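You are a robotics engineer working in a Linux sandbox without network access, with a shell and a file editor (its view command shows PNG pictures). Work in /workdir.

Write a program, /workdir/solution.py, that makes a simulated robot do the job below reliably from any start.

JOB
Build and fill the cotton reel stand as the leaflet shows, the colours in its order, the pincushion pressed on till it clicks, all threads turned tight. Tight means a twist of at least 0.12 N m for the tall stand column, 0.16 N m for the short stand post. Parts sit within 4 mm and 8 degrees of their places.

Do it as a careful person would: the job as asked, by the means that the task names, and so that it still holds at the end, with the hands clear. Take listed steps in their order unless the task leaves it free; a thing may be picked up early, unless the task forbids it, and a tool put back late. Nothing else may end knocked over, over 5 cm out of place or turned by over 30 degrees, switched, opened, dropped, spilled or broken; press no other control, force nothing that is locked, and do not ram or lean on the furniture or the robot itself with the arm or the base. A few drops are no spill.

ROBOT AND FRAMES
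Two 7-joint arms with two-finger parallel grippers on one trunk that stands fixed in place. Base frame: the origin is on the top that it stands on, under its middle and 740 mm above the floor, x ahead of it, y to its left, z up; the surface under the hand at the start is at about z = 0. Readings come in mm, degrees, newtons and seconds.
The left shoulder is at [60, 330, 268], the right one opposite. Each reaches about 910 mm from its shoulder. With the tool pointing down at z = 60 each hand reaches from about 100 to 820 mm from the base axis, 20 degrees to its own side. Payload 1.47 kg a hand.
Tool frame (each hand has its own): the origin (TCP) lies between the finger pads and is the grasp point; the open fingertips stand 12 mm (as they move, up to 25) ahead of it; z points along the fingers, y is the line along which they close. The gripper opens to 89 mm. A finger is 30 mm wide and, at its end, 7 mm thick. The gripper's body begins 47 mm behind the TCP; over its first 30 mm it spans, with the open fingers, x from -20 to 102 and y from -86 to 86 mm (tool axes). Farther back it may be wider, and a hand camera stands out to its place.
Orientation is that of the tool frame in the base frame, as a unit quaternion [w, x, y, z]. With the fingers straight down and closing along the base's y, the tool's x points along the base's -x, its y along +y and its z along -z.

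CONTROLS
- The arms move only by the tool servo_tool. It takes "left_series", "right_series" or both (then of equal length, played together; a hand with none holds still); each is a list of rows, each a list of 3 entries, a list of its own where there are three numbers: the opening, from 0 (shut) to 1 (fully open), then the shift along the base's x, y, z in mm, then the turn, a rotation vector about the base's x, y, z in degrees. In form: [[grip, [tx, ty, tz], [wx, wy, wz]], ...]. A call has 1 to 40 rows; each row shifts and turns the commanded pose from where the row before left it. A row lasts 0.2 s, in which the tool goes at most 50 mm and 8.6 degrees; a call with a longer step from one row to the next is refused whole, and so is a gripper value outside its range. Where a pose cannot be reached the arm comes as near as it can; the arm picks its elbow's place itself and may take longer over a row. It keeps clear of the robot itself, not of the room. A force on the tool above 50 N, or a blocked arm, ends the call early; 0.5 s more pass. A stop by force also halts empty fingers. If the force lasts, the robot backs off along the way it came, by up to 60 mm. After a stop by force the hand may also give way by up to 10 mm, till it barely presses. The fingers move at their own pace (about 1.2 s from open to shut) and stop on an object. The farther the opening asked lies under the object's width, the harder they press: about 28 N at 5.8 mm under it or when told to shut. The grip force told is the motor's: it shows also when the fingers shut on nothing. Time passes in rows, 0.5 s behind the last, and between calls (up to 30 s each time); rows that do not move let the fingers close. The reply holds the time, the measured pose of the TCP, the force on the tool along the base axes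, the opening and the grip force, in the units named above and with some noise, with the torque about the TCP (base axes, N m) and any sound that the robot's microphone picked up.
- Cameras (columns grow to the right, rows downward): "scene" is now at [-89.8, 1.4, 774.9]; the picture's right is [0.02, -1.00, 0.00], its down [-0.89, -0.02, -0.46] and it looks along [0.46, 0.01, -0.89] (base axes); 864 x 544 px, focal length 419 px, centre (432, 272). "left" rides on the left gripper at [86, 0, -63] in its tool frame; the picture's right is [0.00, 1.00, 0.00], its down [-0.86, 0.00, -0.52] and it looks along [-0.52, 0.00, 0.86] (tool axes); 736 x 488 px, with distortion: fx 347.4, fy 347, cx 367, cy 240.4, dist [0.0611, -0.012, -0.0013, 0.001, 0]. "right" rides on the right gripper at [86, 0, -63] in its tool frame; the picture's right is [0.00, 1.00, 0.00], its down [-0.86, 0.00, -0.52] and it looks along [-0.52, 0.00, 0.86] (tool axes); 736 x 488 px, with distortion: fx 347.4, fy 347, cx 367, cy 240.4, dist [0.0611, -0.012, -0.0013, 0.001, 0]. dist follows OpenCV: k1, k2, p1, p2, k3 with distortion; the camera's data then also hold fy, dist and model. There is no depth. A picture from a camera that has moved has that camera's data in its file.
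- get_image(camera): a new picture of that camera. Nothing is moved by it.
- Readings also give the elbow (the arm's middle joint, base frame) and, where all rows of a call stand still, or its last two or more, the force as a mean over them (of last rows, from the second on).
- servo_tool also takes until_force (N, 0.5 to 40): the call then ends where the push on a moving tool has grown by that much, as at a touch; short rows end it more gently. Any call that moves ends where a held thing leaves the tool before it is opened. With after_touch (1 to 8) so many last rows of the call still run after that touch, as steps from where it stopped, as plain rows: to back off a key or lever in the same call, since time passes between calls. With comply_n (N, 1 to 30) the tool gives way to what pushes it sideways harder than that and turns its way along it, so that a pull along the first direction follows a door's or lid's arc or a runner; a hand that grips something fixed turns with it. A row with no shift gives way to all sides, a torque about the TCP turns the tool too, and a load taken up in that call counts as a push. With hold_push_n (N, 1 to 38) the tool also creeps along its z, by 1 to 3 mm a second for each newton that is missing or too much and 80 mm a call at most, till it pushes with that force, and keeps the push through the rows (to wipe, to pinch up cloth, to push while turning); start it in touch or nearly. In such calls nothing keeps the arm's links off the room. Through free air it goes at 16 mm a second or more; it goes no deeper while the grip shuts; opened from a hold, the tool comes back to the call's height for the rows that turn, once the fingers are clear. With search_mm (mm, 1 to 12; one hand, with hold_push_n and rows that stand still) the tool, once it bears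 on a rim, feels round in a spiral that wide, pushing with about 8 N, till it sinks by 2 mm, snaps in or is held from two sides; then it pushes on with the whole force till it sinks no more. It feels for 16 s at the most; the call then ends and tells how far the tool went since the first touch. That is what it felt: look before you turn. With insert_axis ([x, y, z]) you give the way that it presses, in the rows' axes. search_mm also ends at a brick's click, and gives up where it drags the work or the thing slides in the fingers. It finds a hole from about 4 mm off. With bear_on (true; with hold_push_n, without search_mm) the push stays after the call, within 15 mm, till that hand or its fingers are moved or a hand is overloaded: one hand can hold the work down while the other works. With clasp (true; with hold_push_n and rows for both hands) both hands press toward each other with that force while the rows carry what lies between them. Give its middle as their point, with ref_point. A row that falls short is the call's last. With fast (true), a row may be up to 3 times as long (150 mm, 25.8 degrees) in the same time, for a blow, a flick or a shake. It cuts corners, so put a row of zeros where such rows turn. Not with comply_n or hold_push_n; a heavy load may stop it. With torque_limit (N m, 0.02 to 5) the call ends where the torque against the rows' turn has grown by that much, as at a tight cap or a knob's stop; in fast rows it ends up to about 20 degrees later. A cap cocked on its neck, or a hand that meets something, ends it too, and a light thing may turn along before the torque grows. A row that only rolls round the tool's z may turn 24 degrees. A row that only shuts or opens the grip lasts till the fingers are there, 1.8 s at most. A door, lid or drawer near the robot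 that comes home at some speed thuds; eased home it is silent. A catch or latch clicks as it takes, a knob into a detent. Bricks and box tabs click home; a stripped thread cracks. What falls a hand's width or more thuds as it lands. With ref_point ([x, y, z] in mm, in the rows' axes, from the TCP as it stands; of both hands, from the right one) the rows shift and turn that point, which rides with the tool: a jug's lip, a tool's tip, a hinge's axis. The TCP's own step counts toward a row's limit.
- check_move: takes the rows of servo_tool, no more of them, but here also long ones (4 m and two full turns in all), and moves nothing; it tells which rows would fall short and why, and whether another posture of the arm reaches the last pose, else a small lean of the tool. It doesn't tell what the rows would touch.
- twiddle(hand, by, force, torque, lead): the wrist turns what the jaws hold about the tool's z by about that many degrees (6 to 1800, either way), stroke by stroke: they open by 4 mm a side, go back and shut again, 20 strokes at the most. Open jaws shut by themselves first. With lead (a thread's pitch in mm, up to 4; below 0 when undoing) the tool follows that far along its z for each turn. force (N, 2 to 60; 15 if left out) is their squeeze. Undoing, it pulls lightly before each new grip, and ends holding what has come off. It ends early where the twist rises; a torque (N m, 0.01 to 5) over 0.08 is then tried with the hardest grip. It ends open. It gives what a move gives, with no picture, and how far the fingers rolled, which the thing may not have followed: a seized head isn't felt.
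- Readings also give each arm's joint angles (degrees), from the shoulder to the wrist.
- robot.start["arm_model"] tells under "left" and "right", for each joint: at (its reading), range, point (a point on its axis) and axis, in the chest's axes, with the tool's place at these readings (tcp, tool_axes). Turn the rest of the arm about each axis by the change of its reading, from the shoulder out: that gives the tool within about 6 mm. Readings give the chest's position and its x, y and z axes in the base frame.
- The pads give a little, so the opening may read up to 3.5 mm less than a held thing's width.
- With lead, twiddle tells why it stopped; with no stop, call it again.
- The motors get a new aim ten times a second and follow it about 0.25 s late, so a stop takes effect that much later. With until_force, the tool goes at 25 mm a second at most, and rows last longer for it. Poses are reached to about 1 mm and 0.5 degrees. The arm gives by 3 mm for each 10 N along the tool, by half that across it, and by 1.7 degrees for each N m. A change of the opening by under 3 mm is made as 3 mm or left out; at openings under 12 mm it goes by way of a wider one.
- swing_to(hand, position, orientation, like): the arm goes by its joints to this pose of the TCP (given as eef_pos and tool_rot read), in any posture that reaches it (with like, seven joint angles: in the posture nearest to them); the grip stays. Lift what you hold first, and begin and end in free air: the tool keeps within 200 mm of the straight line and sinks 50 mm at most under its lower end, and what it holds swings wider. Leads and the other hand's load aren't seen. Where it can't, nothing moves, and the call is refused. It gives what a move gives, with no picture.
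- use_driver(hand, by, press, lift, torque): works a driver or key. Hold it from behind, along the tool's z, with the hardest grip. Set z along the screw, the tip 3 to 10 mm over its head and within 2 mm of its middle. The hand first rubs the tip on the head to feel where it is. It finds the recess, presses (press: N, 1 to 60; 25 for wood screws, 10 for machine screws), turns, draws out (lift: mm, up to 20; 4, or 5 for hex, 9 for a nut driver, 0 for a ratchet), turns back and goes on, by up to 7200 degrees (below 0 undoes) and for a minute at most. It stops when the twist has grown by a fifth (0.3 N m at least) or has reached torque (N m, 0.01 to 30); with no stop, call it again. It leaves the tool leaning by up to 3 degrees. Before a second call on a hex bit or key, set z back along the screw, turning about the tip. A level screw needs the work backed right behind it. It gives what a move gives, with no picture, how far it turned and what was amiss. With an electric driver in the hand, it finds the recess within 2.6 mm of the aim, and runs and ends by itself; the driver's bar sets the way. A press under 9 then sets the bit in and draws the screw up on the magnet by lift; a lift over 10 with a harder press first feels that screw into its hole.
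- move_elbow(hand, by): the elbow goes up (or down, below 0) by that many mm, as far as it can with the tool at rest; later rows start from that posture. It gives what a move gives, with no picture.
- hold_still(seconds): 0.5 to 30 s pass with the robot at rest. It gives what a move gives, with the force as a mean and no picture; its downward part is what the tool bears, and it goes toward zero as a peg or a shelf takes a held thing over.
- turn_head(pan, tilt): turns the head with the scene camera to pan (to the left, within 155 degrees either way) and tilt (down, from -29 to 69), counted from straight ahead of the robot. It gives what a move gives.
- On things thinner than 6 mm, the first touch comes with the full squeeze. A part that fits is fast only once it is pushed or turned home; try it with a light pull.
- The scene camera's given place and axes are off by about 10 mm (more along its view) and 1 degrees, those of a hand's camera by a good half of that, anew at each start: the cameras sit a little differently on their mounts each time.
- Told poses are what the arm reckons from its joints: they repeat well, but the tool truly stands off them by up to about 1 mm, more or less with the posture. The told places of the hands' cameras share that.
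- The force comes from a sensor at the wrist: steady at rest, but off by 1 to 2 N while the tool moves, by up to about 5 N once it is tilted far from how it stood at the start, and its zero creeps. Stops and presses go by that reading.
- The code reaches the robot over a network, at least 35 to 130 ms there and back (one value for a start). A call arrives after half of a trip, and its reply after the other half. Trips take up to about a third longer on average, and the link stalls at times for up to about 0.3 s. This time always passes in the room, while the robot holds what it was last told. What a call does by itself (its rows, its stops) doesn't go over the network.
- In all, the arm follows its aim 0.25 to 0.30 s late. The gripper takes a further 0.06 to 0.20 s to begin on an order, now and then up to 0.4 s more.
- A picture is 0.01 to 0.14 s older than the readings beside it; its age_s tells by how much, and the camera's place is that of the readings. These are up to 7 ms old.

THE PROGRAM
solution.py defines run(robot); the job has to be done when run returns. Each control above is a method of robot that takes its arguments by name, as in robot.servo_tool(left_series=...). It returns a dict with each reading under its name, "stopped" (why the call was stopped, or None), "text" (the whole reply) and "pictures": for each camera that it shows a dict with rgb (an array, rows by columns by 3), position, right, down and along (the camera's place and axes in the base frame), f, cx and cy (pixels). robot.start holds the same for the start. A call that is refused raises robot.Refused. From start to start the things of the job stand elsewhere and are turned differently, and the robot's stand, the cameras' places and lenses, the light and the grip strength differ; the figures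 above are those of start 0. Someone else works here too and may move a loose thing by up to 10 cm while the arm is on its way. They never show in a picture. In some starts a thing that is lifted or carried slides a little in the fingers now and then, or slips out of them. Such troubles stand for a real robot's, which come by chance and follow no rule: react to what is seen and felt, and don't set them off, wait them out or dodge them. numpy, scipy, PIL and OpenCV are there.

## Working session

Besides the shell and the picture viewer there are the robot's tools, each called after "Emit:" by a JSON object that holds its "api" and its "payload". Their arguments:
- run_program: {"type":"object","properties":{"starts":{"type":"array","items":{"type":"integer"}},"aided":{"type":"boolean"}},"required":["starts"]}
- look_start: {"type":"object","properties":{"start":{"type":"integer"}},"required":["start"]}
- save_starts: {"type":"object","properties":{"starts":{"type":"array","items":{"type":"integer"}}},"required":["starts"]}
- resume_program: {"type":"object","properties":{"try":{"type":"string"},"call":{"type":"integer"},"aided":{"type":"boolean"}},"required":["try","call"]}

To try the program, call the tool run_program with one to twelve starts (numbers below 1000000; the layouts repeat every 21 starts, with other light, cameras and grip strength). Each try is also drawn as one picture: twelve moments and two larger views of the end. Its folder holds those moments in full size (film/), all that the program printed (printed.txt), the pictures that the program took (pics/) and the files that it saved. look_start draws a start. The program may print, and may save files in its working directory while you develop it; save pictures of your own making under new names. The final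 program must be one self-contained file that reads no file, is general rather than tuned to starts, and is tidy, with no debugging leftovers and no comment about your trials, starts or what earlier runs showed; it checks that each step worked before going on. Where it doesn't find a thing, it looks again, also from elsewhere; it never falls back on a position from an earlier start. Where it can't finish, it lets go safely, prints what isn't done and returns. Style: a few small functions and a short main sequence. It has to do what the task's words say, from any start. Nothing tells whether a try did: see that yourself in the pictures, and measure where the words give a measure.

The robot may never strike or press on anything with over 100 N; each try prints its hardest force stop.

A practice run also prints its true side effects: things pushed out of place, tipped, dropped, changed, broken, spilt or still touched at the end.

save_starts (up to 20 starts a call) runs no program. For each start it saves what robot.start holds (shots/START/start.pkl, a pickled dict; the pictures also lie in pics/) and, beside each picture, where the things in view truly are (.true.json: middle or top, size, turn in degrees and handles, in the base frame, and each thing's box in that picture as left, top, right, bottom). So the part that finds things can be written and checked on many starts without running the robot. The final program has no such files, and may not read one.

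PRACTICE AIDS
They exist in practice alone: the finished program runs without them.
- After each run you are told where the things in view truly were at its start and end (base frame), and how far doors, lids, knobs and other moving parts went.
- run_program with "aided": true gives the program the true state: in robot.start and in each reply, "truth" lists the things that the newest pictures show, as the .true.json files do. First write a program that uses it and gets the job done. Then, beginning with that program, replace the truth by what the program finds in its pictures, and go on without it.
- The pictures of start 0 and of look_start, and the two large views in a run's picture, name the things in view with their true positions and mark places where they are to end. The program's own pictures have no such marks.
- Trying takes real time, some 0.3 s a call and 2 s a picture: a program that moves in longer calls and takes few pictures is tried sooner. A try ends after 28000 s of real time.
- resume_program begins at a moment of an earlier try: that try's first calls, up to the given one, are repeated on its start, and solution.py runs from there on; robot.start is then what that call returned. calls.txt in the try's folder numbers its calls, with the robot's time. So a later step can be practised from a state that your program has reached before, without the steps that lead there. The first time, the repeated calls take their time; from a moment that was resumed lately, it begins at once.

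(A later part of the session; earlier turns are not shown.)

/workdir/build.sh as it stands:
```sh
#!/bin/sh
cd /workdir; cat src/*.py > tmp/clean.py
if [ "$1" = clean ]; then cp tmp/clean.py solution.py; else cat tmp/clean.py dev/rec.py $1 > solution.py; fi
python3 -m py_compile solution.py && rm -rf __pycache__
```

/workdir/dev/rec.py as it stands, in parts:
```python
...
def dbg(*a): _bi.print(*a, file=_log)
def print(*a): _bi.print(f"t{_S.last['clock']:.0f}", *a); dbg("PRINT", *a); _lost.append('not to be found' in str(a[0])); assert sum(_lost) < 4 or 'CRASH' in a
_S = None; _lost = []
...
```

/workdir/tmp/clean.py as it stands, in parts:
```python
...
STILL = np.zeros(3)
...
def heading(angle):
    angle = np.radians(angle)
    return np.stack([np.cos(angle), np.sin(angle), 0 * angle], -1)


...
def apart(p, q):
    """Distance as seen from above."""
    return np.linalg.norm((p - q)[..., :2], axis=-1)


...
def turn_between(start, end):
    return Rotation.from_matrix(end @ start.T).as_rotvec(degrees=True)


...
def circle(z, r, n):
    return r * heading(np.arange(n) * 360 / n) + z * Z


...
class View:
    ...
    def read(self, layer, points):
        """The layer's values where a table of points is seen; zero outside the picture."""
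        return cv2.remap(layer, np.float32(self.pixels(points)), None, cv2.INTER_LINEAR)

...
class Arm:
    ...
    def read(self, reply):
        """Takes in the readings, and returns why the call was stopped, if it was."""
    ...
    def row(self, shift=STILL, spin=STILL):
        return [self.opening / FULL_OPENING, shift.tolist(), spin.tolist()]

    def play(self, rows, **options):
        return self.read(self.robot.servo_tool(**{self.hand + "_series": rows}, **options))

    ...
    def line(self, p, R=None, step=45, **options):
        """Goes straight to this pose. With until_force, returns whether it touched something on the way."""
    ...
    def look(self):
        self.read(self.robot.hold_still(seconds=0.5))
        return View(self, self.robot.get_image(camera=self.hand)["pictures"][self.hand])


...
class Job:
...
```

```bash
cd /workdir && awk '/FETCH.*short stand post/{f=1} f{print; n++} n>75{exit}' runs/033_start58/log.txt | cut -c1-200
```

```text
FETCH t628 short stand post short stand post
   #413 t631 servo l [228.  130.3 300. ] f [-0.5 -0.1 -0.2] tz -0.03 w 36.1    
   #414 t633 swing l [458.5 365.1 299.6] f [-0.5 -0.1 -0.2] tz -0.02 w 36.1    [ 13 -16 -16 121  -5  74   4]
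   #415 t635 swing l [258.4 676.2 300.2] f [-0.7  0.2 -0.5] tz -0.02 w 36.1    [-41 -16 -17 121  -5  74   4]
   #416 t638 swing l [-128.3  738.7  329.8] f [-0.8  0.   0.1] tz -0.02 w 36.1    [-91  -6 -22 107  -2  79   2]
   #417 t640 swing r [ 362.6 -591.7  300.3] f [-0.2  0.5 -0.2] tz 0.02 w 40.7    [-21 -16 -17 121  -5  74   8]
   #418 t642 swing r [ 216.6 -228.2  299.7] f [ 0.2 -0.3  0.1] tz 0.01 w 40.7    [ 32 -61   0 149   0  92   2]
HOVER t642 short stand post short stand post
   grip right cost 4.6 30 0 tilt 0 dir 0 [ 216.5 -228.5   30.5]
   #420 t644 servo r [ 217.1 -229.1  147.6] f [ 0.2 -0.1  0.5] tz 0.02 w 40.7    
   #422 image right
   fit short stand post 2+0 d [ 0.6 -0.6  0. ] [0. 0. 0.] e0.57 c0.53 true-est [0.9 0.  0.5] tilt 0
   #423 t646 servo r [ 216.8 -229.3   92.5] f [0.1 0.  0. ] tz 0.02 w 40.7    
   #425 image right
   fit short stand post 2+0 d [-0.3 -0.1  0. ] [0. 0. 0.] e0.55 c0.59 true-est [1.2 0.2 0.5] tilt 0
   #426 t649 servo r [ 216.9 -228.5   89. ] f [0.2 0.  0.2] tz 0.02 w 40.7 5    
   #427 t650 servo r [ 216.8 -228.5   88.9] f [0.3 0.  0.1] tz 0.02 w 40.7 5    
   #428 t651 servo r [ 216.8 -228.5   88.8] f [0.2 0.  0.2] tz 0.02 w 0.0    
   #429 t652 servo r [ 216.8 -228.5   88.8] f [0.3 0.1 0.2] tz 0.02 w 34.0    
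PRINT the fingers missed the short stand post
FETCH t652 short stand post short stand post
   #430 t655 servo r [ 217.1 -229.1  299.6] f [0.3 0.  0.4] tz 0.01 w 34.0    
   #431 t656 swing r [ 217.1 -229.4  299.7] f [0.1 0.1 0. ] tz 0.01 w 34.0    [ 32 -60   0 149   0  92   2]
HOVER t656 short stand post short stand post
   grip right cost 5.6 30 0 tilt 0 dir 0 [ 216.8 -229.2   30.5]
   #433 t658 servo r [ 216.3 -228.8  147.4] f [0.1 0.2 0.2] tz 0.01 w 38.9    
   #435 image right
   fit short stand post 2+0 d [0.2 0.4 0. ] [0. 0. 0.] e0.57 c0.53 true-est [ 1.  -0.2  0.5] tilt 0
   #436 t660 servo r [ 217.4 -228.7   93. ] f [-0.1 -0.1  0.3] tz 0.02 w 38.9    
   #438 image right
   fit short stand post 2+0 d [-0.1 -0.   0. ] [0. 0. 0.] e0.54 c0.59 true-est [ 1.1 -0.2  0.5] tilt 0
   #439 t662 servo r [ 217.1 -228.9   89.7] f [0.1 0.  0. ] tz 0.02 w 38.9 5    
   #440 t663 servo r [ 217.1 -228.9   89.6] f [0.1 0.1 0.1] tz 0.02 w 38.9 5    
   #441 t665 servo r [ 217.1 -228.9   89.6] f [0.1 0.1 0.1] tz 0.01 w 0.0    
   #442 t666 servo r [ 217.1 -228.9   89.5] f [0.  0.  0.1] tz 0.01 w 34.0    
PRINT the fingers missed the short stand post
FETCH t666 short stand post short stand post
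   #443 t670 servo r [ 217.1 -228.5  299.8] f [0.2 0.  0. ] tz 0.02 w 34.0    
   #444 t671 swing r [ 217.  -228.7  299.8] f [0.  0.1 0.1] tz 0.01 w 34.0    [ 32 -61   0 149   0  92   2]
HOVER t671 short stand post short stand post
   grip right cost 8.6 30 0 tilt 0 dir 0 [ 216.9 -228.8   30.5]
   #446 t672 servo r [ 217.2 -229.3  147.4] f [ 0.3 -0.1  0.2] tz 0.03 w 38.9    
   #448 image right
   fit short stand post 2+0 d [-0. -0.  0.] [0. 0. 0.] e0.56 c0.52 true-est [ 1.1 -0.1  0.5] tilt 0
   #449 t674 servo r [ 217.1 -228.7   93.3] f [-0.1  0.1  0.3] tz 0.02 w 38.9    
   #451 image right
   fit short stand post 2+0 d [ 0.3 -0.   0. ] [0. 0. 0.] e0.51 c0.60 true-est [ 0.9 -0.1  0.5] tilt 0
   #452 t678 servo r [ 217.3 -228.5   59.2] f [ 0.1 -0.1  0.4] tz 0.02 w 38.9 5    
   #453 t679 servo r [ 216.2 -228.9   51.9] f [0.2 0.1 0. ] tz 0.03 w 38.9 5    
   #454 t681 servo r [ 216.2 -228.9   51.8] f [ 0.2  0.  -0.1] tz 0.03 w 24.4    
   #455 t682 servo r [ 216.1 -229.6   82.2] f [ 0.1  0.  -0.1] tz 0.02 w 24.4    
AIM t682 right short stand post
   #456 t684 servo r [ 216.7 -229.8  300.1] f [ 0.2 -0.1 -0.2] tz 0.01 w 24.4    
   #457 t686 swing r [226.6 130.6 300.1] f [0.2 0.  0.1] tz 0.02 w 24.4    [ 82   2 -12 103   0  75  24]
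   #459 t687 servo r [226.7 130.2 236.6] f [0.  0.  0.2] tz 0.01 w 24.4    
   #461 image right
   held short stand post [0.5 0.5 0. ] [0. 0. 0.] e0.43 true-est [-0.8  0.1 -0.6] tilt 0 
   fit foot 2+1 d [ 0.5 -1.   0. ] [ 0.   0.  -0.5] e0.51 c0.40 true-est [0.4 0.3 6. ] tilt 0 dyaw -0.1
   fit tall stand column 2+0 d [ 0.3 -0.1  0. ] [0. 0. 0.] e0.42 c0.00 true-est [0.3 0.2 0. ] tilt 0
INSERT t688 right short stand post
   #462 t690 servo r [226.9 128.6 207.8] f [0.1 0.  0.1] tz 0.02 w 24.4    
   #463 t691 servo r [226.5 128.8 197.7] f [0.  0.2 0. ] tz 0.02 w 24.4    
   #464 t693 servo r [226.8 129.3 188.2] f [ 2.3 -0.7  2.5] tz 0.01 w 24.4 7    
   #466 image right
   fit foot 2+1 d [-0.1 -0.   0. ] [0.  0.  0.1] e0.52 c0.39 true-est [0.4 0.3 6. ] tilt 0 dyaw -0.3
   #467 t696 servo r [226.  129.2 187. ] f [ 0.1 -0.1  0.2] tz 0.01 w 34.5    
SCREW t696 right short stand post
   #468 t697 servo r [228.  130.1 188.1] f [0.  0.  0.1] tz 0.02 w 34.5    
   #469 t760 twidd r [227.8 129.6 184.3] f [ 0.2 -0.2  0.1] tz 0.01 w 37.3 1800 20 0.28 1.25   1030.0 
   #470 t816 twidd r [227.9 129.6 183. ] f [ 0.2  0.  -0.1] tz 0.02 w 37.5 1800 20 0.28 1.25 the twist at the wrist rose to the torque asked for  412.0 
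   #471 t817 servo r [227.9 129.6 183. ] f [0.2 0.  0.1] tz 0.02 w 24.4    
   #472 t818 servo r [227.8 129.7 183. ] f [ 0.1 -0.1  0.1] tz 0.24 w 24.4    
   #473 t820 servo r [227.7 129.8 183. ] f [-0.4  0.3  0.4] tz 0.26 w 24.8    
   #474 t821 servo r [227.7 129.9 183. ] f [ 0.1 -0.1  0.3] tz 0.29 w 24.8    
   #475 t822 servo r [227.6 130.  183. ] f [ 0.1  0.2 -0.1] tz 0.27 w 24.8    
   #476 t823 servo r [227.8 129.8 182.8] f [ 0.2 -0.2 -0.2] tz 0.02 w 33.6    
```

```bash
cd /workdir && cat > dev/e14.py <<'EOF'

def experiment(robot):
    job = Job(robot); _S.job = job
    arm = job.arms[1]
    _bi.print(robot.start["arm_model"]["right"])
    _bi.print(robot.start["right_joint angles"], arm.p)
    arm.opening = 38.9
    rows = [arm.row(-5 * Z)] * 8
    _bi.print(robot.check_move(right_series=rows)["text"])
    r = robot.servo_tool(right_series=rows, until_force=5)
    _bi.print(r["text"]); _bi.print(r.keys())
    arm.read(r)
    r = robot.servo_tool(right_series=[arm.row(-5 * Z)] * 4)
    _bi.print(r["text"])
EOF
./build.sh dev/e14.py; sed -n 420,430p runs/033_start58/calls.txt
```

```text
420 643.9 s servo_tool
421 645.0 s hold_still
422 645.1 s get_image
423 646.4 s servo_tool
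424 647.4 s hold_still
425 647.5 s get_image
426 648.6 s servo_tool
427 649.5 s servo_tool
428 650.9 s servo_tool
429 652.3 s servo_tool
430 655.0 s servo_tool
```

Emit:
{"api": "resume_program", "payload": {"try": "033_start58", "call": 425, "aided": true}}

```text
start 58: the program ran to its end; ended at 650 s after 3 calls; force stops 0; side effects: none; picture: runs/034_start58/film.png
truly, at the start (base frame, mm): iron stand foot middle [228.0, 130.0, 16.0], turned -90.0 degrees; brass reel pin middle [296.0, 363.0, 37.0], turned 83.0 degrees; brass reel pin middle [292.0, 329.0, 37.0], turned 83.0 degrees; brass reel pin middle [289.0, 295.0, 37.0], turned 83.0 degrees; brass reel pin middle [285.0, 261.0, 37.0], turned 83.0 degrees; large cotton reel middle [199.0, -19.0, 21.0], turned -155.0 degrees; large cotton reel middle [213.0, 286.0, 21.0], turned -87.0 degrees; large cotton reel middle [283.0, 481.0, 21.0], turned 17.0 degrees; large cotton reel middle [106.0, 425.0, 21.0], turned 168.0 degrees; upper tier plate middle [395.0, 167.0, 21.0], turned 180.0 degrees; small cotton reel middle [64.0, 49.0, 14.0], turned 178.0 degrees; small cotton reel middle [284.0, -21.0, 14.0], turned 27.0 degrees; tall stand column middle [352.0, -19.0, 61.0], turned 103.0 degrees; pincushion middle [343.0, -99.0, 18.0], turned -25.0 degrees; reel stand leaflet middle [594.0, 152.0, 133.0], turned -88.0 degrees; pin block middle [291.0, 312.0, 11.0], turned -97.0 degrees
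truly, at the end (base frame, mm): iron stand foot middle [228.0, 130.0, 16.0], turned -90.0 degrees; brass reel pin middle [273.0, 176.0, 38.0], turned 30.0 degrees; brass reel pin middle [182.0, 176.0, 38.0], turned -60.0 degrees; brass reel pin middle [183.0, 85.0, 38.0], turned -180.0 degrees; brass reel pin middle [273.0, 85.0, 38.0], turned 92.0 degrees; large cotton reel middle [272.0, 84.0, 41.0], turned -110.0 degrees; large cotton reel middle [274.0, 176.0, 41.0], turned -103.0 degrees; large cotton reel middle [182.0, 175.0, 41.0], turned -28.0 degrees; upper tier plate middle [228.0, 130.0, 126.0], turned -177.0 degrees; small cotton reel middle [410.0, -187.0, 14.0], turned -75.0 degrees; small cotton reel middle [64.0, 49.0, 14.0], turned 178.0 degrees; small cotton reel middle [284.0, -21.0, 14.0], turned 27.0 degrees; tall stand column middle [228.0, 130.0, 81.0], turned 103.0 degrees; short stand post middle [218.0, -229.0, 31.0], turned -140.0 degrees; pincushion middle [343.0, -99.0, 18.0], turned -25.0 degrees; basket slat middle [243.0, -545.0, 6.0], turned 1.0 degrees
1, -5.5] [ 217.2 -228.9   92.9]
right hand would fall short: row 2, 3, 4, 5, 6, 7, 8 (row 2: the arm would meet the robot's body; short by 5.0 mm and 0.0 degrees; another posture of the arm reaches the last pose)
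clock: 648.6
left_eef_pos: [-128.7, 738.2, 329.7]
left_tool_rot: [-0.001, 0.537, 0.844, 0.0]
left_ft_force: [-0.9, 0.1, -0.2]
left_torque: [-0.02, -0.15, -0.01]
left_grip_width: 36.1
left_grip_force: 0.1
left_joint angles: [-90.8, -6.3, -22.5, 106.7, -2.5, 79.1, 2.3]
left_elbow: [39.7, 345.9, 564.9]
right_eef_pos: [216.9, -228.5, 88.4]
right_tool_rot: [0.002, 0.966, 0.26, 0.0]
right_ft_force: [0.2, 0.1, 0.2]
right_torque: [-0.02, 0.02, 0.02]
right_grip_width: 40.7
right_grip_force: 0.1
right_joint angles: [17.8, -56.8, 23.6, 181.0, 23.7, 56.0, -12.7]
right_elbow: [-155.0, -376.9, 469.0]
right hand out of reach, approached as far as the arm can: row 2 (row 2: the arm would meet the robot's body; short by 5.0 mm and 0.0 degrees)
right joints allow a turn about the tool's z of: [0.0, -160.0]
chest position: [-0.0, 0.1, 268.1]
chest axes: [[1.0, 0.0, 0.0], [0.0, 1.0, 0.0], [0.0, 0.0, 1.0]]
dict_keys(['stopped', 'text', 'clock', 'left_eef_pos', 'left_tool_rot', 'left_ft_force', 'left_torque', 'left_grip_width', 'left_grip_force', 'left_joint angles', 'left_elbow', 'right_eef_pos', 'right_tool_rot', 'right_ft_force', 'right_torque', 'right_grip_width', 'right_grip_force', 'right_joint angles', 'right_elbow', 'right hand out of reach, approached as far as the arm can', "right joints allow a turn about the tool's z of", 'chest position', 'chest axes', 'truth', 'pictures'])
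clock: 649.5
left_eef_pos: [-128.7, 738.3, 329.7]
left_tool_rot: [0.0, 0.537, 0.844, 0.0]
left_ft_force: [-0.8, 0.0, -0.1]
left_torque: [-0.01, -0.13, -0.01]
left_grip_width: 36.1
left_grip_force: 0.1
left_joint angles: [-90.8, -6.3, -22.5, 106.7, -2.5, 79.2, 2.3]
left_elbow: [39.7, 345.9, 564.9]
right_eef_pos: [216.9, -228.5, 88.3]
right_tool_rot: [0.001, 0.966, 0.26, -0.001]
right_ft_force: [0.2, 0.0, 0.2]
right_torque: [-0.01, 0.02, 0.02]
right_grip_width: 40.7
right_grip_force: 0.1
right_joint angles: [17.8, -56.8, 23.6, 181.0, 23.7, 56.0, -12.7]
right_elbow: [-155.0, -376.9, 469.0]
right hand out of reach, approached as far as the arm can: row 1 (row 1: the arm would meet the robot's body; short by 5.0 mm and 0.0 degrees)
right joints allow a turn about the tool's z of: [0.0, -160.0]
chest position: [-0.0, 0.1, 268.1]
chest axes: [[1.0, 0.0, 0.0], [0.0, 1.0, 0.0], [0.0, 0.0, 1.0]]
```

```bash
cd /workdir && awk '/INSERT.*brass pin 1/{f=1} f{print; n++} n>75{exit}' runs/033_start39/log.txt | grep -v "image\|fit foot" | cut -c1-150;  awk '/INSERT.*brass pin 3/{f=1} f{print; n++} n>70{exit}' runs/033_start46/log.txt | grep " 3 stop\| [36] *$\|held" | cut -c1-150
```

```text
INSERT t283 left brass pin 1
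   #128 t284 servo l [269.9 116.1  97.7] f [-0.2  0.3 -0.9] tz 0.00 w 6.7    
   #129 t286 servo l [269.5 115.9  86.9] f [ 0.   0.2 -0.5] tz 0.01 w 6.7    
   #130 t287 servo l [270.4 115.5  81.1] f [ 0.   0.5 -0.9] tz 0.00 w 6.7 3 stopped in row 5 (left hand): touch   
   #131 t288 servo l [270.6 115.6  97.8] f [ 0.2  0.3 -0.5] tz 0.00 w 6.7    
   held brass pin 1 [-0.2  0.1 -0. ] [0. 0. 0.] e0.66 true-est [-0.2  0.2  0. ] tilt 0 
   #134 t291 servo l [271.3 115.5  97.1] f [-0.4  0.2 -0.7] tz 0.00 w 6.7    
   #135 t292 servo l [270.4 115.7  87.5] f [-0.3  0.2 -0.7] tz 0.01 w 6.7    
   #136 t293 servo l [270.3 115.7  81.9] f [-0.1  0.4 -0.4] tz 0.01 w 6.7 3 stopped in row 5 (left hand): touch   
   #137 t295 servo l [271.  115.6  97.4] f [-0.2  0.1 -1.1] tz 0.00 w 6.7    
   held brass pin 1 [ 0.2 -0.   0. ] [0. 0. 0.] e0.66 true-est [-0.4  0.3  0. ] tilt 0 
   #140 t297 servo l [268.9 116.1  97.1] f [-0.1  0.1 -1.1] tz -0.01 w 6.7    
   #141 t298 servo l [267.7 116.1  87.2] f [-0.2  0.2 -0.8] tz 0.01 w 6.7    
   #142 t300 servo l [268.4 115.7  82.4] f [ 0.8  0.  -0.3] tz 0.00 w 6.7 3 stopped in row 5 (left hand): touch   
   #143 t301 servo l [267.9 116.   97.7] f [-0.2  0.1 -0.8] tz 0.00 w 6.7    
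   held brass pin 1 [ 0.  -0.1 -0. ] [0. 0. 0.] e0.67 true-est [-0.5 -0.1 -0.4] tilt 0 
   #146 t303 servo l [269.5 114.9  97.6] f [-0.2  0.1 -0.9] tz 0.00 w 6.7    
   #147 t304 servo l [269.4 115.   87.3] f [-0.3  0.2 -0.6] tz 0.01 w 6.7    
   #148 t306 servo l [269.6 114.8  83.2] f [-0.6  0.2 -0.6] tz 0.00 w 6.7 3 stopped in row 5 (left hand): touch   
   #149 t307 servo l [269.6 114.5  98.7] f [-0.2  0.2 -0.8] tz 0.00 w 6.7    
   held brass pin 1 [0. 0. 0.] [0. 0. 0.] e0.68 true-est [-0.8  0.5 -0.1] tilt 0 
   #152 t309 servo l [269.5 116.2  97.6] f [-0.2  0.4 -0.7] tz 0.00 w 6.7    
   #153 t311 servo l [270.7 117.2  87.3] f [-0.3  0.2 -0.5] tz 0.00 w 6.7    
   #154 t312 servo l [270.2 116.6  81. ] f [-0.2 -1.5 -1.2] tz 0.01 w 6.7 3 stopped in row 5 (left hand): touch   
   #155 t313 servo l [270.1 118.1  97.4] f [-0.2  0.2 -0.9] tz 0.01 w 6.7    
   held brass pin 1 [ 0.2 -0.  -0. ] [0. 0. 0.] e0.66 true-est [-0.3  0.   0. ] tilt 0 
   #158 t316 servo l [271.1 113.9  97.3] f [-0.5  0.1 -0.8] tz 0.01 w 6.7    
   #159 t317 servo l [270.6 115.4  87.6] f [-0.1  0.1 -0.6] tz 0.01 w 6.7    
   #160 t318 servo l [270.6 116.   81.1] f [-2.4  0.4 -1.2] tz 0.00 w 6.7 3 stopped in row 5 (left hand): touch   
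   #161 t320 servo l [271.2 115.3  97.9] f [ 0.   0.2 -0.8] tz 0.00 w 6.7    
   held brass pin 1 [-0.2  0.1  0. ] [0. 0. 0.] e0.66 true-est [-0.3  0.5 -0.1] tilt 0 
   #164 t322 servo l [267.8 117.   97. ] f [ 0.1 -0.2 -0.4] tz 0.00 w 6.7    
   #165 t323 servo l [268.  116.8  87.7] f [-0.3  0.5 -0.4] tz 0.01 w 6.7    
   #166 t325 servo l [269.1 116.5  81.2] f [ 1.5 -0.8 -0.1] tz 0.01 w 6.7 3 stopped in row 6 (left hand): touch   
   #167 t326 servo l [267.6 117.4  97.2] f [-0.2  0.3 -0.8] tz 0.00 w 6.7    
   held brass pin 1 [ 0. -0. -0.] [0. 0. 0.] e0.66 true-est [ 0.1 -0.4  0.3] tilt 0 
   #170 t328 servo l [272.4 116.4  97.7] f [ 0.  -0.1 -0.5] tz 0.00 w 6.7    
   #171 t330 servo l [271.  116.5  87.3] f [-0.1  0.2 -0.3] tz 0.01 w 6.7    
   #172 t331 servo l [270.4 116.4  81.6] f [-0.7 -0.1 -0.4] tz 0.00 w 6.7 3 stopped in row 5 (left hand): touch   
   #173 t332 servo l [271.3 116.8  97.8] f [-0.2  0.3 -1. ] tz 0.01 w 6.7    
   held brass pin 1 [ 0. -0. -0.] [0. 0. 0.] e0.65 true-est [-0.6  0.2 -0.2] tilt 0 
   #176 t334 servo l [267.5 115.   97.5] f [ 0.   0.5 -0.5] tz 0.00 w 6.7    
   #177 t336 servo l [267.7 114.8  86.9] f [-0.1  0.1 -0.5] tz 0.01 w 6.7    
   #178 t338 servo l [268.7 115.6  81.9] f [ 0.7  0.3 -0.2] tz 0.02 w 6.7 3 stopped in row 6 (left hand): touch   
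   #179 t339 servo l [267.5 114.9  97.8] f [ 0.1  0.1 -0.5] tz 0.01 w 6.7    
   held brass pin 1 [-0.1  0.   0. ] [0. 0. 0.] e0.67 true-est [-0.7 -0.1 -0.3] tilt 0 
PRINT the brass pin 1 does not go in
AIM t340 left brass pin 1
   #182 t342 servo l [267.5 115.2 300.8] f [ 0.1  0.  -0.5] tz 0.00 w 6.7    
   #183 t343 swing l [269.8 115.9 299.5] f [-0.1  0.3 -0.3] tz 0.00 w 6.7    [ 54 -36  -6 137  -4  79  41]
   #185 t344 servo l [268.8 116.9 125.7] f [-0.1  0.3 -0.5] tz 0.01 w 6.7    
   held brass pin 1 [-0.1  0.1 -0. ] [0. 0. 0.] e0.61 true-est [0.  0.3 0.5] tilt 0 
INSERT t345 left brass pin 1
   #188 t346 servo l [269.5 116.9  97.2] f [-0.2  0.1 -0.3] tz 0.01 w 6.7    
   #189 t348 servo l [269.5 115.3  87.7] f [ 0.1  0.3 -0.4] tz 0.01 w 6.7    
   #190 t349 servo l [269.7 115.6  75.9] f [-0.6  0.3 -0.4] tz 0.01 w 6.7 3    
INSERT t376 left brass pin 3
   #198 t380 servo l [227.1 -53.2  82.7] f [0.2 0.4 0.2] tz -0.01 w 6.9 3 stopped in row 4 (left hand): touch   
   held brass pin 3 [-0.2  0.3 -0. ] [0. 0. 0.] e0.71 true-est [-0.6  0.6 -0.7] tilt 1 
   #204 t386 servo l [228.4 -53.1  82.4] f [-0.4  0.1  0. ] tz -0.02 w 6.9 3 stopped in row 5 (left hand): touch   
   held brass pin 3 [-0.1 -0.3  0. ] [0. 0. 0.] e0.69 true-est [-0.3  0.8 -1.1] tilt 0 
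   #210 t392 servo l [226.7 -53.2  82.9] f [ 1.3  0.  -0.5] tz -0.02 w 6.9 3 stopped in row 5 (left hand): touch   
   held brass pin 3 [ 0.1 -0.1  0. ] [0. 0. 0.] e0.71 true-est [-0.5  1.1 -0.7] tilt 1 
   #216 t398 servo l [228.5 -53.1  81.7] f [ 0.5  0.8 -0.4] tz -0.02 w 6.9 3 stopped in row 5 (left hand): touch   
   held brass pin 3 [ 0.1  0.1 -0. ] [0. 0. 0.] e0.69 true-est [-0.3  0.7 -0.6] tilt 0 
   #222 t404 servo l [227.  -52.7  82. ] f [ 1.2  0.3 -0.7] tz -0.02 w 6.9 3 stopped in row 5 (left hand): touch   
   held brass pin 3 [-0.3 -0.1  0. ] [0. 0. 0.] e0.68 true-est [-0.2  0.3 -1.4] tilt 1 
   #228 t410 servo l [229.9 -53.7  84.2] f [-0.3  0.1  0.3] tz -0.02 w 6.9 3 stopped in row 4 (left hand): touch   
   held brass pin 3 [0.2 0.  0. ] [0. 0. 0.] e0.69 true-est [-0.8  0.1 -1. ] tilt 0 
   #234 t416 servo l [224.7 -52.1  85. ] f [ 0.2 -0.1  0.4] tz -0.01 w 6.9 3 stopped in row 3 (left hand): touch   
   held brass pin 3 [-0.1  0.1 -1.2] [0. 0. 0.] e0.72 true-est [ 0.1  0.3 -0.5] tilt 1 SLID
   #240 t422 servo l [228.9 -51.8  83.5] f [ 0.2 -0.2 -0.5] tz -0.02 w 6.9 3 stopped in row 5 (left hand): touch   
   held brass pin 3 [-0.5 -0.2  0. ] [0. 0. 0.] e0.71 true-est [ 0.5  0.9 -0.6] tilt 1 
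   #246 t428 servo l [226.3 -55.2  85.1] f [0.2 0.1 0.1] tz -0.02 w 6.9 3 stopped in row 4 (left hand): touch   
   held brass pin 3 [ 0.   0.2 -0. ] [0. 0. 0.] e0.71 true-est [-0.5  0.8 -0.7] tilt 0 
AIM t430 left brass pin 3
   held brass pin 3 [-0.5 -0.4  0. ] [0. 0. 0.] e0.68 true-est [ 0.7  1.  -0.6] tilt 0 
```

```bash
cd /workdir && cat > dev/pinstat.py <<'EOF'
import sys,re,glob,numpy as np
np.set_printoptions(suppress=True,precision=1,linewidth=200)
for f in sorted(sum([glob.glob(f'/workdir/runs/{p}*/log.txt') for p in sys.argv[1:]],[])):
    ph='';out=[]
    for l in open(f):
        w=l.split()
        if not w: continue
        if w[0].isupper(): ph=w[0]
        if w[0]=='grip': g=' '.join(w[4:6])
        if ph=='HOVER' and l.startswith('   fit brass') and 'true-est' in l:
            v=[np.array(x.split(),float) for x in re.findall(r'\[(.*?)\]',l)]
            out.append((g,np.hypot(*v[0][:2]),np.hypot(*v[2][:2]),np.hypot(*(v[2]+v[0])[:2])))
    print(f.split('/')[-2],' | '.join(f'{g}: blk {b:.1f} pin {e:.1f}' for g,d,e,b in out))
EOF
python3 dev/pinstat.py 033 022 02[01]
```

```text
020_start46 
020_start47 
020_start48 
020_start49 
020_start50 
020_start51 
020_start52 
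020_start53 
020_start54 
020_start55 
020_start56 
020_start57 
021_start56 
022_start46 
022_start47 
022_start48 
022_start49 
022_start50 
022_start51 
022_start52 
022_start58 
033_start23 180 0: blk 0.9 pin 0.9 | 180 0: blk 0.1 pin 0.3 | 180 15: blk 0.8 pin 3.6 | 180 15: blk 4.3 pin 3.8
033_start39 15 0: blk 1.1 pin 1.1 | 15 0: blk 1.0 pin 1.0 | 15 0: blk 0.6 pin 0.5 | 15 0: blk 0.4 pin 0.1 | 15 0: blk 1.0 pin 1.0 | 15 0: blk 1.0 pin 0.7 | 60 0: blk 0.8 pin 0.7 | 60 0: blk 1.1 pin 1.1
033_start44 180 0: blk 1.1 pin 0.9 | 180 0: blk 0.9 pin 1.0 | 180 15: blk 0.8 pin 0.9 | 180 15: blk 1.0 pin 1.3 | 180 15: blk 1.4 pin 1.2 | 180 15: blk 2.5 pin 2.6 | 135 0: blk 1.0 pin 1.1 | 135 0: blk 0.1 pin 0.1
033_start46 0 0: blk 0.7 pin 0.8 | 0 0: blk 0.5 pin 0.5 | 195 0: blk 0.5 pin 0.6 | 195 0: blk 0.4 pin 0.4 | 195 0: blk 0.8 pin 1.0 | 195 0: blk 0.7 pin 0.7 | 255 0: blk 0.6 pin 0.7 | 255 0: blk 0.7 pin 0.7
033_start51 15 0: blk 0.4 pin 0.4 | 15 0: blk 0.8 pin 0.9 | 0 0: blk 0.3 pin 0.3 | 0 0: blk 0.2 pin 0.3 | 180 0: blk 0.8 pin 0.9 | 180 0: blk 0.8 pin 0.9 | 135 0: blk 0.5 pin 0.1 | 135 0: blk 0.1 pin 0.0
033_start52 195 0: blk 0.2 pin 0.4 | 195 0: blk 0.5 pin 0.5 | 195 0: blk 0.4 pin 0.6 | 195 0: blk 0.4 pin 0.4 | 345 0: blk 0.4 pin 0.3 | 345 0: blk 0.1 pin 0.2 | 285 0: blk 0.7 pin 0.7 | 285 0: blk 0.6 pin 0.6
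033_start56 0 0: blk 1.7 pin 1.3 | 0 0: blk 1.0 pin 1.2 | 195 0: blk 0.9 pin 0.7 | 195 0: blk 0.7 pin 0.7 | 195 0: blk 0.5 pin 0.5 | 195 0: blk 0.1 pin 0.1 | 270 0: blk 0.2 pin 0.4 | 270 0: blk 0.1 pin 0.1
033_start58 165 0: blk 0.6 pin 0.5 | 165 0: blk 0.5 pin 0.5 | 165 0: blk 0.5 pin 0.4 | 165 0: blk 0.2 pin 0.3 | 15 0: blk 1.0 pin 0.9 | 15 0: blk 0.9 pin 0.9 | 75 0: blk 0.7 pin 0.7 | 75 0: blk 1.3 pin 1.3
```

```bash
cd /workdir && cat > dev/e15.py <<'EOF'

def experiment(robot):
    job = Job(robot); _S.job = job
    arm = job.arms[0]
    arm.line(np.array([380., 200, 250]))
    out = {}
    def series(name, rows_of, n=12, **o):
        res = []
        for k in range(n):
            rows = rows_of(-1 if k % 2 else 1); p = arm.p; R = arm.R
            arm.play(rows, **o)
            res.append(np.r_[arm.p - p - np.sum([r[1] for r in rows], 0), turn_between(R, arm.R)])
        res = np.array(res)
        dbg(name, 'std', np.round(res.std(0), 2).tolist(), 'lag1', np.round((res[1:] * res[:-1]).mean(0) / (res ** 2).mean(0), 2).tolist(), 'cum', np.round(res.cumsum(0).std(0), 2).tolist())
        dbg(np.round(res[:, :3].T, 1))
    series('10mm/3rows', lambda s: [arm.row(s * 3.3 * Z)] * 3)
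    series('10mm/3rows+2still', lambda s: [arm.row(s * 3.3 * Z)] * 3 + [arm.row()] * 2)
    series('12mm/6rows until', lambda s: [arm.row(s * 2 * Z)] * 6, until_force=3)
    series('4mm/2rows', lambda s: [arm.row(s * 2 * Z)] * 2)
    series('2mm/1rows', lambda s: [arm.row(s * 2 * Z)])
    series('1mm/1rows', lambda s: [arm.row(s * 1 * Z)])
    series('.5mm x', lambda s: [arm.row(s * .5 * X)])
    series('6mm/12rows', lambda s: [arm.row(s * .5 * Z)] * 12)
    series('still', lambda s: [arm.row()], n=6)
    series('40mm', lambda s: [arm.row(s * 40 * Z)])
EOF
./build.sh dev/e15.py
```

```text
(no output)
```

Emit:
{"api": "run_program", "payload": {"starts": [39], "aided": true}}

```text
start 39: the program ran to its end; ended at 151 s after 115 calls; force stops 0; side effects: none; picture: runs/035_start39/film.png
truly, at the start (base frame, mm): iron stand foot middle [210.0, 93.0, 16.0], turned -114.0 degrees; brass reel pin middle [360.0, 266.0, 37.0], turned 90.0 degrees; brass reel pin middle [360.0, 232.0, 37.0], turned 90.0 degrees; brass reel pin middle [360.0, 198.0, 37.0], turned 90.0 degrees; brass reel pin middle [361.0, 164.0, 37.0], turned 90.0 degrees; large cotton reel middle [278.0, -115.0, 21.0], turned -96.0 degrees; large cotton reel middle [473.0, 94.0, 21.0], turned -59.0 degrees; large cotton reel middle [419.0, 100.0, 21.0], turned 177.0 degrees; large cotton reel middle [201.0, 285.0, 21.0], turned -67.0 degrees; upper tier plate middle [464.0, -217.0, 21.0], turned 109.0 degrees; small cotton reel middle [455.0, -106.0, 14.0], turned 155.0 degrees; small cotton reel middle [369.0, -194.0, 14.0], turned -149.0 degrees; tall stand column middle [492.0, 28.0, 61.0], turned 96.0 degrees; short stand post middle [351.0, -58.0, 31.0],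 turned -67.0 degrees; pincushion middle [313.0, -378.0, 18.0], turned 123.0 degrees; pin block middle [360.0, 215.0, 11.0], turned -90.0 degrees
truly, at the end (base frame, mm): iron stand foot middle [210.0, 93.0, 16.0], turned -114.0 degrees; brass reel pin middle [360.0, 266.0, 37.0], turned 90.0 degrees; brass reel pin middle [360.0, 232.0, 37.0], turned 90.0 degrees; brass reel pin middle [360.0, 198.0, 37.0], turned 90.0 degrees; brass reel pin middle [361.0, 164.0, 37.0], turned 90.0 degrees; large cotton reel middle [278.0, -115.0, 21.0], turned -96.0 degrees; large cotton reel middle [473.0, 94.0, 21.0], turned -59.0 degrees; large cotton reel middle [419.0, 100.0, 21.0], turned 177.0 degrees; large cotton reel middle [201.0, 285.0, 21.0], turned -67.0 degrees; upper tier plate middle [464.0, -217.0, 21.0], turned 109.0 degrees; small cotton reel middle [455.0, -106.0, 14.0], turned 155.0 degrees; small cotton reel middle [369.0, -194.0, 14.0], turned -149.0 degrees; tall stand column middle [492.0, 28.0, 61.0], turned 96.0 degrees; short stand post middle [351.0, -58.0, 31.0], turned -67.0 degrees; pincushion middle [313.0, -378.0, 18.0], turned 123.0 degrees; pin block middle [360.0, 215.0, 11.0], turned -90.0 degrees
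solution.py:1280: RuntimeWarning: invalid value encountered in divide
  dbg(name, 'std', np.round(res.std(0), 2).tolist(), 'lag1', np.round((res[1:] * res[:-1]).mean(0) / (res ** 2).mean(0), 2).tolist(), 'cum', np.round(res.cumsum(0).std(0), 2).tolist())
```

```bash
cd /workdir && grep -v "   #" runs/035_start39/log.txt
```

```text
wall start 13:33:50
10mm/3rows std [0.37, 0.25, 0.37, 0.0, 0.09, 0.1] lag1 [-0.77, -0.19, -0.51, -0.91, -0.78, -0.97] cum [0.21, 0.19, 0.26, 0.0, 0.05, 0.06]
[[-0.2  0.4 -0.4  0.2 -0.4  0.4 -0.3  0.1  0.5 -0.7  0.2  0.1]
 [ 0.1 -0.2 -0.6  0.5  0.2 -0.1  0.1  0.   0.  -0.1  0.   0. ]
 [-0.3  0.9  0.  -0.3  0.2 -0.5  0.4 -0.4 -0.   0.3  0.  -0. ]]
10mm/3rows+2still std [0.38, 0.21, 0.18, 0.0, 0.0, 0.07] lag1 [-0.78, -0.84, -0.22, nan, nan, -0.55] cum [0.22, 0.12, 0.17, 0.0, 0.0, 0.04]
[[-0.5  0.8 -0.3  0.1  0.  -0.1 -0.1  0.3 -0.3  0.3 -0.5  0.5]
 [ 0.3 -0.4  0.2 -0.2  0.1 -0.1  0.2 -0.1  0.2 -0.2  0.1 -0.2]
 [ 0.  -0.2 -0.2  0.3 -0.3 -0.1 -0.1  0.1  0.2  0.1 -0.2  0.1]]
12mm/6rows until std [0.43, 0.2, 0.54, 0.0, 0.1, 0.11] lag1 [-0.43, -0.33, -0.97, -0.98, -0.98, -1.0] cum [0.3, 0.15, 0.3, 0.0, 0.06, 0.06]
[[-0.5  0.3  0.  -0.1  0.5 -0.8  0.2 -0.1  0.8  0.  -0.5  0. ]
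 [ 0.2 -0.4  0.1  0.1  0.   0.1  0.2 -0.2 -0.1  0.2  0.1 -0.3]
 [ 0.2 -0.5  0.7 -0.9  0.9 -0.4  0.3 -0.3  0.4 -0.7  0.3 -0.2]]
4mm/2rows std [0.2, 0.19, 0.61, 0.0, 0.0, 0.11] lag1 [-0.69, -0.44, -0.71, nan, nan, -1.0] cum [0.14, 0.13, 0.37, 0.0, 0.0, 0.06]
[[ 0.2 -0.2 -0.2  0.3 -0.3  0.3  0.   0.   0.2 -0.2  0.1 -0.1]
 [ 0.3 -0.2  0.1 -0.1  0.1 -0.1  0.2  0.  -0.4  0.1  0.   0.2]
 [ 0.1 -0.4  0.7 -1.   0.6  0.7 -1.   0.9 -0.3 -0.3 -0.1 -0.1]]
2mm/1rows std [0.13, 0.19, 0.3, 0.0, 0.0, 0.05] lag1 [-0.52, -0.42, -0.3, nan, nan, 0.0] cum [0.11, 0.11, 0.32, 0.0, 0.0, 0.06]
[[ 0.2 -0.3  0.1  0.   0.  -0.2  0.   0.   0.1  0.   0.1 -0.1]
 [-0.3 -0.1  0.3 -0.2  0.  -0.1  0.1 -0.1  0.2 -0.3  0.1  0.2]
 [ 0.1  0.2  0.1  0.1 -0.4  0.   0.   0.8 -0.3  0.2  0.2 -0.3]]
1mm/1rows std [0.11, 0.08, 0.57, 0.0, 0.0, 0.05] lag1 [-0.62, -0.48, -0.82, nan, nan, -0.55] cum [0.1, 0.06, 0.35, 0.0, 0.0, 0.03]
[[ 0.1 -0.2  0.2  0.   0.   0.2 -0.1  0.   0.   0.   0.   0. ]
 [-0.2  0.1 -0.1  0.  -0.1  0.1  0.  -0.1  0.   0.   0.   0. ]
 [ 0.2 -0.1  0.  -0.1  0.1  0.   0.   0.  -0.9  1.  -1.   1. ]]
.5mm x std [0.5, 0.0, 0.0, 0.0, 0.0, 0.0] lag1 [-1.0, nan, nan, nan, nan, nan] cum [0.25, 0.0, 0.0, 0.0, 0.0, 0.0]
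[[-0.5  0.5 -0.5  0.5 -0.5  0.5 -0.5  0.5 -0.5  0.5 -0.5  0.5]
 [ 0.   0.   0.   0.   0.   0.   0.   0.   0.   0.   0.   0. ]
 [ 0.   0.   0.   0.   0.   0.   0.   0.   0.   0.   0.   0. ]]
6mm/12rows std [0.46, 0.37, 0.51, 0.0, 0.0, 0.05] lag1 [-0.5, -0.41, -0.48, nan, nan, -0.55] cum [0.32, 0.34, 0.29, 0.0, 0.0, 0.03]
[[-0.3  0.1  0.   0.3  0.1  0.2 -1.3  0.6 -0.1  0.5 -0.1 -0.1]
 [ 0.1 -0.4  0.1  0.2 -0.3  1.1 -0.2 -0.1 -0.1 -0.2  0.  -0.1]
 [-0.9  0.4  0.1 -0.6  0.3  0.6 -0.9  0.6  0.1 -0.1  0.  -0.5]]
still std [0.04, 0.04, 0.09, 0.0, 0.0, 0.0] lag1 [0.0, 0.0, -0.4, nan, nan, nan] cum [0.0, 0.0, 0.05, 0.0, 0.0, 0.0]
[[ 0.1  0.   0.   0.   0.   0. ]
 [-0.1  0.   0.   0.   0.   0. ]
 [ 0.2 -0.1  0.   0.   0.1  0. ]]
40mm std [0.58, 0.57, 0.47, 0.07, 0.17, 0.09] lag1 [-0.87, -0.77, -0.26, -0.55, -0.89, -0.82] cum [0.32, 0.32, 0.32, 0.04, 0.1, 0.06]
[[-0.5  0.  -0.1  0.5 -0.6  1.  -1.   0.7 -0.6  0.2  0.   0.5]
 [ 0.6 -0.4  0.1 -0.1  0.6 -0.5 -0.2  0.7 -1.   0.8 -0.4  0.7]
 [ 0.5 -0.2 -0.6  0.1  0.7 -0.2 -0.7  0.8  0.   0.   0.2 -0.5]]
wall 97.35338187217712 cpu 1.019532938
```

```bash
cd /workdir && cat > dev/e16.py <<'EOF'

def experiment(robot):
    job = Job(robot); _S.job = job
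    arm = job.arms[0]; arm.opening = 0
    c = np.array([269.6, 115.8, 83]); R0 = arm.R
    def pin():
        arm.look(); u = min((u for u in _S.truth if u['name'].startswith('brass')), key=lambda u: apart(np.array(u['centre']), arm.p))
        return np.array(u['centre']) - arm.p, u['tilt']
    def ratchet():
        for _ in range(2):
            if arm.p[2] > c[2] - 3: arm.line(arm.p - 6 * Z, step=2, until_force=3)
    def wiggle():
        pts = np.vstack([STILL, circle(0, 1, 6), circle(0, 1, 6)[:1], STILL]) - np.outer(np.r_[0, np.linspace(1, 3, 8)], Z)
        arm.play([arm.row(d) for d in np.diff(pts, axis=0)], until_force=8)
        arm.line(arm.p - 4 * Z, step=2, until_force=3)
    def hold():
        pts = np.vstack([STILL, circle(0, 1, 6), circle(0, 1, 6)[:1], STILL])
        arm.play([arm.row(d) for d in np.diff(pts, axis=0)], hold_push_n=3)
    def search():
        arm.play([arm.row()] * 2, hold_push_n=4, search_mm=2)
    for name, f in (('ratchet', ratchet), ('wiggle', wiggle), ('hold', hold), ('search', search)):
        for k, a in enumerate(range(0, 360, 45)):
            off = (1.0, 1.5)[k % 2] * heading(a)
            arm.line(c + off + 14 * Z, R0); arm.line(c + off + 4 * Z, step=4)
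            t = arm.line(c + off - 7 * Z, step=2, until_force=3); p1 = arm.p - c; f1 = _S.last['left_ft_force']; t0 = _S.last['clock']
            if t: f()
            p2 = arm.p - c; dt = _S.last['clock'] - t0
            arm.line(arm.p * [1, 1, 0] + 98 * Z, step=8)
            dbg('RES', name, off[:2], 'first', p1, np.array(f1), 'then', p2, 'OK' if p2[2] < -3 else 'fail', 'dt %.1f' % dt, *pin())
EOF
./build.sh dev/e16.py
```

```text
(no output)
```

Emit:
{"api": "resume_program", "payload": {"try": "033_start39", "call": 127, "aided": true}}

```text
start 39: the program ran to its end; ended at 552 s after 227 calls; force stops 0; side effects: reel pin1 is still touched; picture: runs/036_start39/film.png
truly, at the start (base frame, mm): iron stand foot middle [210.0, 93.0, 16.0], turned -114.0 degrees; brass reel pin middle [360.0, 266.0, 37.0], turned 90.0 degrees; brass reel pin middle [360.0, 232.0, 37.0], turned 90.0 degrees; brass reel pin middle [360.0, 198.0, 37.0], turned 90.0 degrees; brass reel pin middle [361.0, 164.0, 37.0], turned 90.0 degrees; large cotton reel middle [278.0, -115.0, 21.0], turned -96.0 degrees; large cotton reel middle [473.0, 94.0, 21.0], turned -59.0 degrees; large cotton reel middle [419.0, 100.0, 21.0], turned 177.0 degrees; large cotton reel middle [201.0, 285.0, 21.0], turned -67.0 degrees; upper tier plate middle [464.0, -217.0, 21.0], turned 109.0 degrees; small cotton reel middle [455.0, -106.0, 14.0], turned 155.0 degrees; small cotton reel middle [369.0, -194.0, 14.0], turned -149.0 degrees; tall stand column middle [492.0, 28.0, 61.0], turned 96.0 degrees; short stand post middle [351.0, -58.0, 31.0], turned -67.0 degrees; pincushion middle [313.0, -378.0, 18.0], turned 123.0 degrees; pin block middle [360.0, 215.0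, 11.0], turned -90.0 degrees
truly, at the end (base frame, mm): iron stand foot middle [210.0, 93.0, 16.0], turned -114.0 degrees; brass reel pin middle [270.0, 116.0, 67.0], turned 156.0 degrees; brass reel pin middle [361.0, 232.0, 37.0], turned 90.0 degrees; brass reel pin middle [361.0, 198.0, 37.0], turned 90.0 degrees; brass reel pin middle [361.0, 164.0, 37.0], turned 90.0 degrees; large cotton reel middle [278.0, -115.0, 21.0], turned -96.0 degrees; large cotton reel middle [473.0, 94.0, 21.0], turned -59.0 degrees; large cotton reel middle [419.0, 100.0, 21.0], turned 177.0 degrees; large cotton reel middle [201.0, 285.0, 21.0], turned -67.0 degrees; upper tier plate middle [464.0, -217.0, 21.0], turned 109.0 degrees; small cotton reel middle [455.0, -106.0, 14.0], turned 155.0 degrees; small cotton reel middle [207.0, -285.0, 14.0], turned -111.0 degrees; small cotton reel middle [369.0, -194.0, 14.0], turned -149.0 degrees; tall stand column middle [210.0, 93.0, 81.0], turned 102.0 degrees; pincushion middle [313.0, -378.0, 18.0], turned 123.0 degrees; pin block middle [361.0, 215.0, 11.0], turned -90.0 degrees
```

```bash
cd /workdir && grep -v "   #" runs/036_start39/log.txt
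```

```text
wall start 13:39:24
RES ratchet [1. 0.] first [ 0.4  0.1 -1.2] [-0.3  0.3 -0.9] then [ 1.   0.2 -7.6] OK dt 2.3 [  0.1   0.4 -31.3] 0
RES ratchet [1.1 1.1] first [ 1.4  0.7 -0.3] [-0.3  0.3 -0.6] then [ 1.   0.5 -7.1] OK dt 2.6 [ -0.4  -0.4 -31.5] 1
RES ratchet [0. 1.] first [ 0.3  0.7 -6.4] [-0.9 -0.8 -0.4] then [ 0.3  0.7 -6.4] OK dt 0.0 [  0.4  -0.5 -31.1] 0
RES ratchet [-1.1  1.1] first [-0.3  0.9 -6.6] [ 2.3 -0.4  0.2] then [-0.3  0.9 -6.6] OK dt 0.0 [  0.   -0.1 -31.5] 1
RES ratchet [-1.  0.] first [-0.8  0.1 -2.1] [ 0.1  0.2 -0.7] then [-0.9  0.2 -7. ] OK dt 1.4 [  0.4  -0.6 -31.2] 1
RES ratchet [-1.1 -1.1] first [-1.  -2.1  0.3] [-0.1  0.2  0.2] then [-1.1 -2.1  0.3] fail dt 2.0 [ -0.3  -0.3 -31.3] 1
RES ratchet [-0. -1.] first [ 0.4 -0.8 -0.8] [-0.1  0.5  0. ] then [ 0.4 -0.8 -0.9] fail dt 2.1 [ -0.1  -0.5 -31. ] 1
RES ratchet [ 1.1 -1.1] first [ 1.9 -1.   0.2] [ 0.  -0.1  0.2] then [ 2.  -1.1  0.2] fail dt 2.2 [  0.6   0.1 -30.9] 1
RES wiggle [1. 0.] first [ 0.6 -0.6  0.1] [ 0.  -0.2  0. ] then [ 1.5 -0.8  0.2] fail dt 3.2 [  0.2   0.4 -30.8] 1
RES wiggle [1.1 1.1] first [ 0.8  0.8 -1.4] [-0.8 -0.4  0.1] then [ 0.7  1.  -7. ] OK dt 3.7 [ -0.2  -0.4 -31. ] 0
RES wiggle [0. 1.] first [ 0.3  1.  -6.6] [ 0.  -1.8 -0.1] then [ 0.3  1.  -6.6] OK dt 0.0 [ -0.2   0.  -30.9] 0
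RES wiggle [-1.1  1.1] first [-0.6  0.7 -5.9] [ 2.3 -1.3  0.5] then [-0.6  0.7 -5.9] OK dt 0.0 [  0.1  -0.3 -31.1] 2
RES wiggle [-1.  0.] first [-0.8  0.  -1.9] [-0.1  0.5 -0.7] then [-1.1 -0.1 -8.4] OK dt 3.4 [ -0.1  -0.2 -31.1] 2
RES wiggle [-1.1 -1.1] first [-0.4 -1.5 -0.1] [-0.1  0.1 -0.2] then [-0.7 -0.8 -1.4] fail dt 3.3 [  0.4  -0.4 -30.8] 2
RES wiggle [-0. -1.] first [-0.6 -0.2 -2.1] [-0.2  0.4 -0.8] then [-0.3  0.  -8.6] OK dt 3.6 [  0.5   0.  -31. ] 1
RES wiggle [ 1.1 -1.1] first [ 1.2 -1.7  0.2] [-0.3 -0.1  0.2] then [ 1.9 -2.   0. ] fail dt 3.2 [ -0.4  -0.2 -31.4] 0
RES hold [1. 0.] first [ 1.2  0.2 -5. ] [-0.5  0.1 -0.8] then [  1.1   0.2 -13.3] OK dt 2.2 [ -0.3  -0.2 -31.3] 1
RES hold [1.1 1.1] first [ 0.9  0.3 -2.4] [-0.5 -0.2 -1. ] then [ 1.3  0.9 -9.2] OK dt 2.2 [ -0.4  -0.3 -31.2] 1
RES hold [0. 1.] first [ 0.   0.4 -6.3] [ 2.2 -0.6  0.2] then [ 0.   0.4 -6.3] OK dt 0.0 [ -0.4   0.  -31.5] 0
RES hold [-1.1  1.1] first [-0.9  0.1 -1.5] [ 1.8 -0.5  0.1] then [-1.1  0.5 -7.9] OK dt 2.2 [  0.1  -0.2 -30.8] 2
RES hold [-1.  0.] first [-0.7 -0.3 -1.8] [-0.1  0.9 -0.8] then [ -0.4  -0.2 -10.6] OK dt 2.3 [  0.3  -0.4 -31.4] 2
RES hold [-1.1 -1.1] first [-1.1 -1.7  0.3] [-0.1 -0.2  0.3] then [-1.3 -1.6  0.2] fail dt 2.2 [  1.1   0.2 -31.3] 2
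RES hold [-0. -1.] first [ 0.2 -1.5  0.3] [0.1 0.2 0.7] then [-0.2 -0.7 -1.2] fail dt 2.2 [  0.5   0.1 -31.2] 1
RES hold [ 1.1 -1.1] first [ 1.5 -1.2  0.3] [-0.1  0.   0.3] then [ 1.8 -1.7  0.3] fail dt 2.2 [  0.5   0.3 -31.4] 1
RES search [1. 0.] first [1.5 0.5 0.2] [-0.1 -0.2  0.3] then [ -0.5   0.2 -13.8] OK dt 5.4 [  0.1  -0.2 -31.1] 1
RES search [1.1 1.1] first [ 0.6  0.9 -0.9] [-0.5 -0.2 -0.2] then [  0.    0.5 -13.9] OK dt 3.9 [ -0.4  -0.1 -30.8] 1
RES search [0. 1.] first [-0.3  0.8 -6.9] [ 0.1  0.  -0.5] then [-0.3  0.8 -6.9] OK dt 0.0 [  0.7   0.  -30.9] 2
RES search [-1.1  1.1] first [-0.4  0.9 -6.6] [ 0.8 -1.5  0.3] then [-0.4  0.9 -6.6] OK dt 0.0 [  0.4  -0.2 -30.9] 2
RES search [-1.  0.] first [-1.2  0.2 -7.5] [ 0.3  0.  -0.5] then [-1.2  0.2 -7.5] OK dt 0.0 [  0.8  -0.3 -31.5] 2
RES search [-1.1 -1.1] first [-1.  -1.4  0.1] [0.1 0.  0.3] then [ -0.1   0.2 -13.7] OK dt 5.0 [  0.1   0.5 -30.8] 1
RES search [-0. -1.] first [-0.5 -0.4 -1.5] [-0.4  0.2  0. ] then [  0.1  -0.2 -13.8] OK dt 3.5 [ -0.2   0.1 -30.7] 1
RES search [ 1.1 -1.1] first [ 1.3 -2.   0.1] [-0.3 -0.3  0. ] then [  0.    0.4 -13.7] OK dt 6.1 [  0.1  -0.3 -31.3] 1
wall 243.65906047821045 cpu 4.320188113
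```

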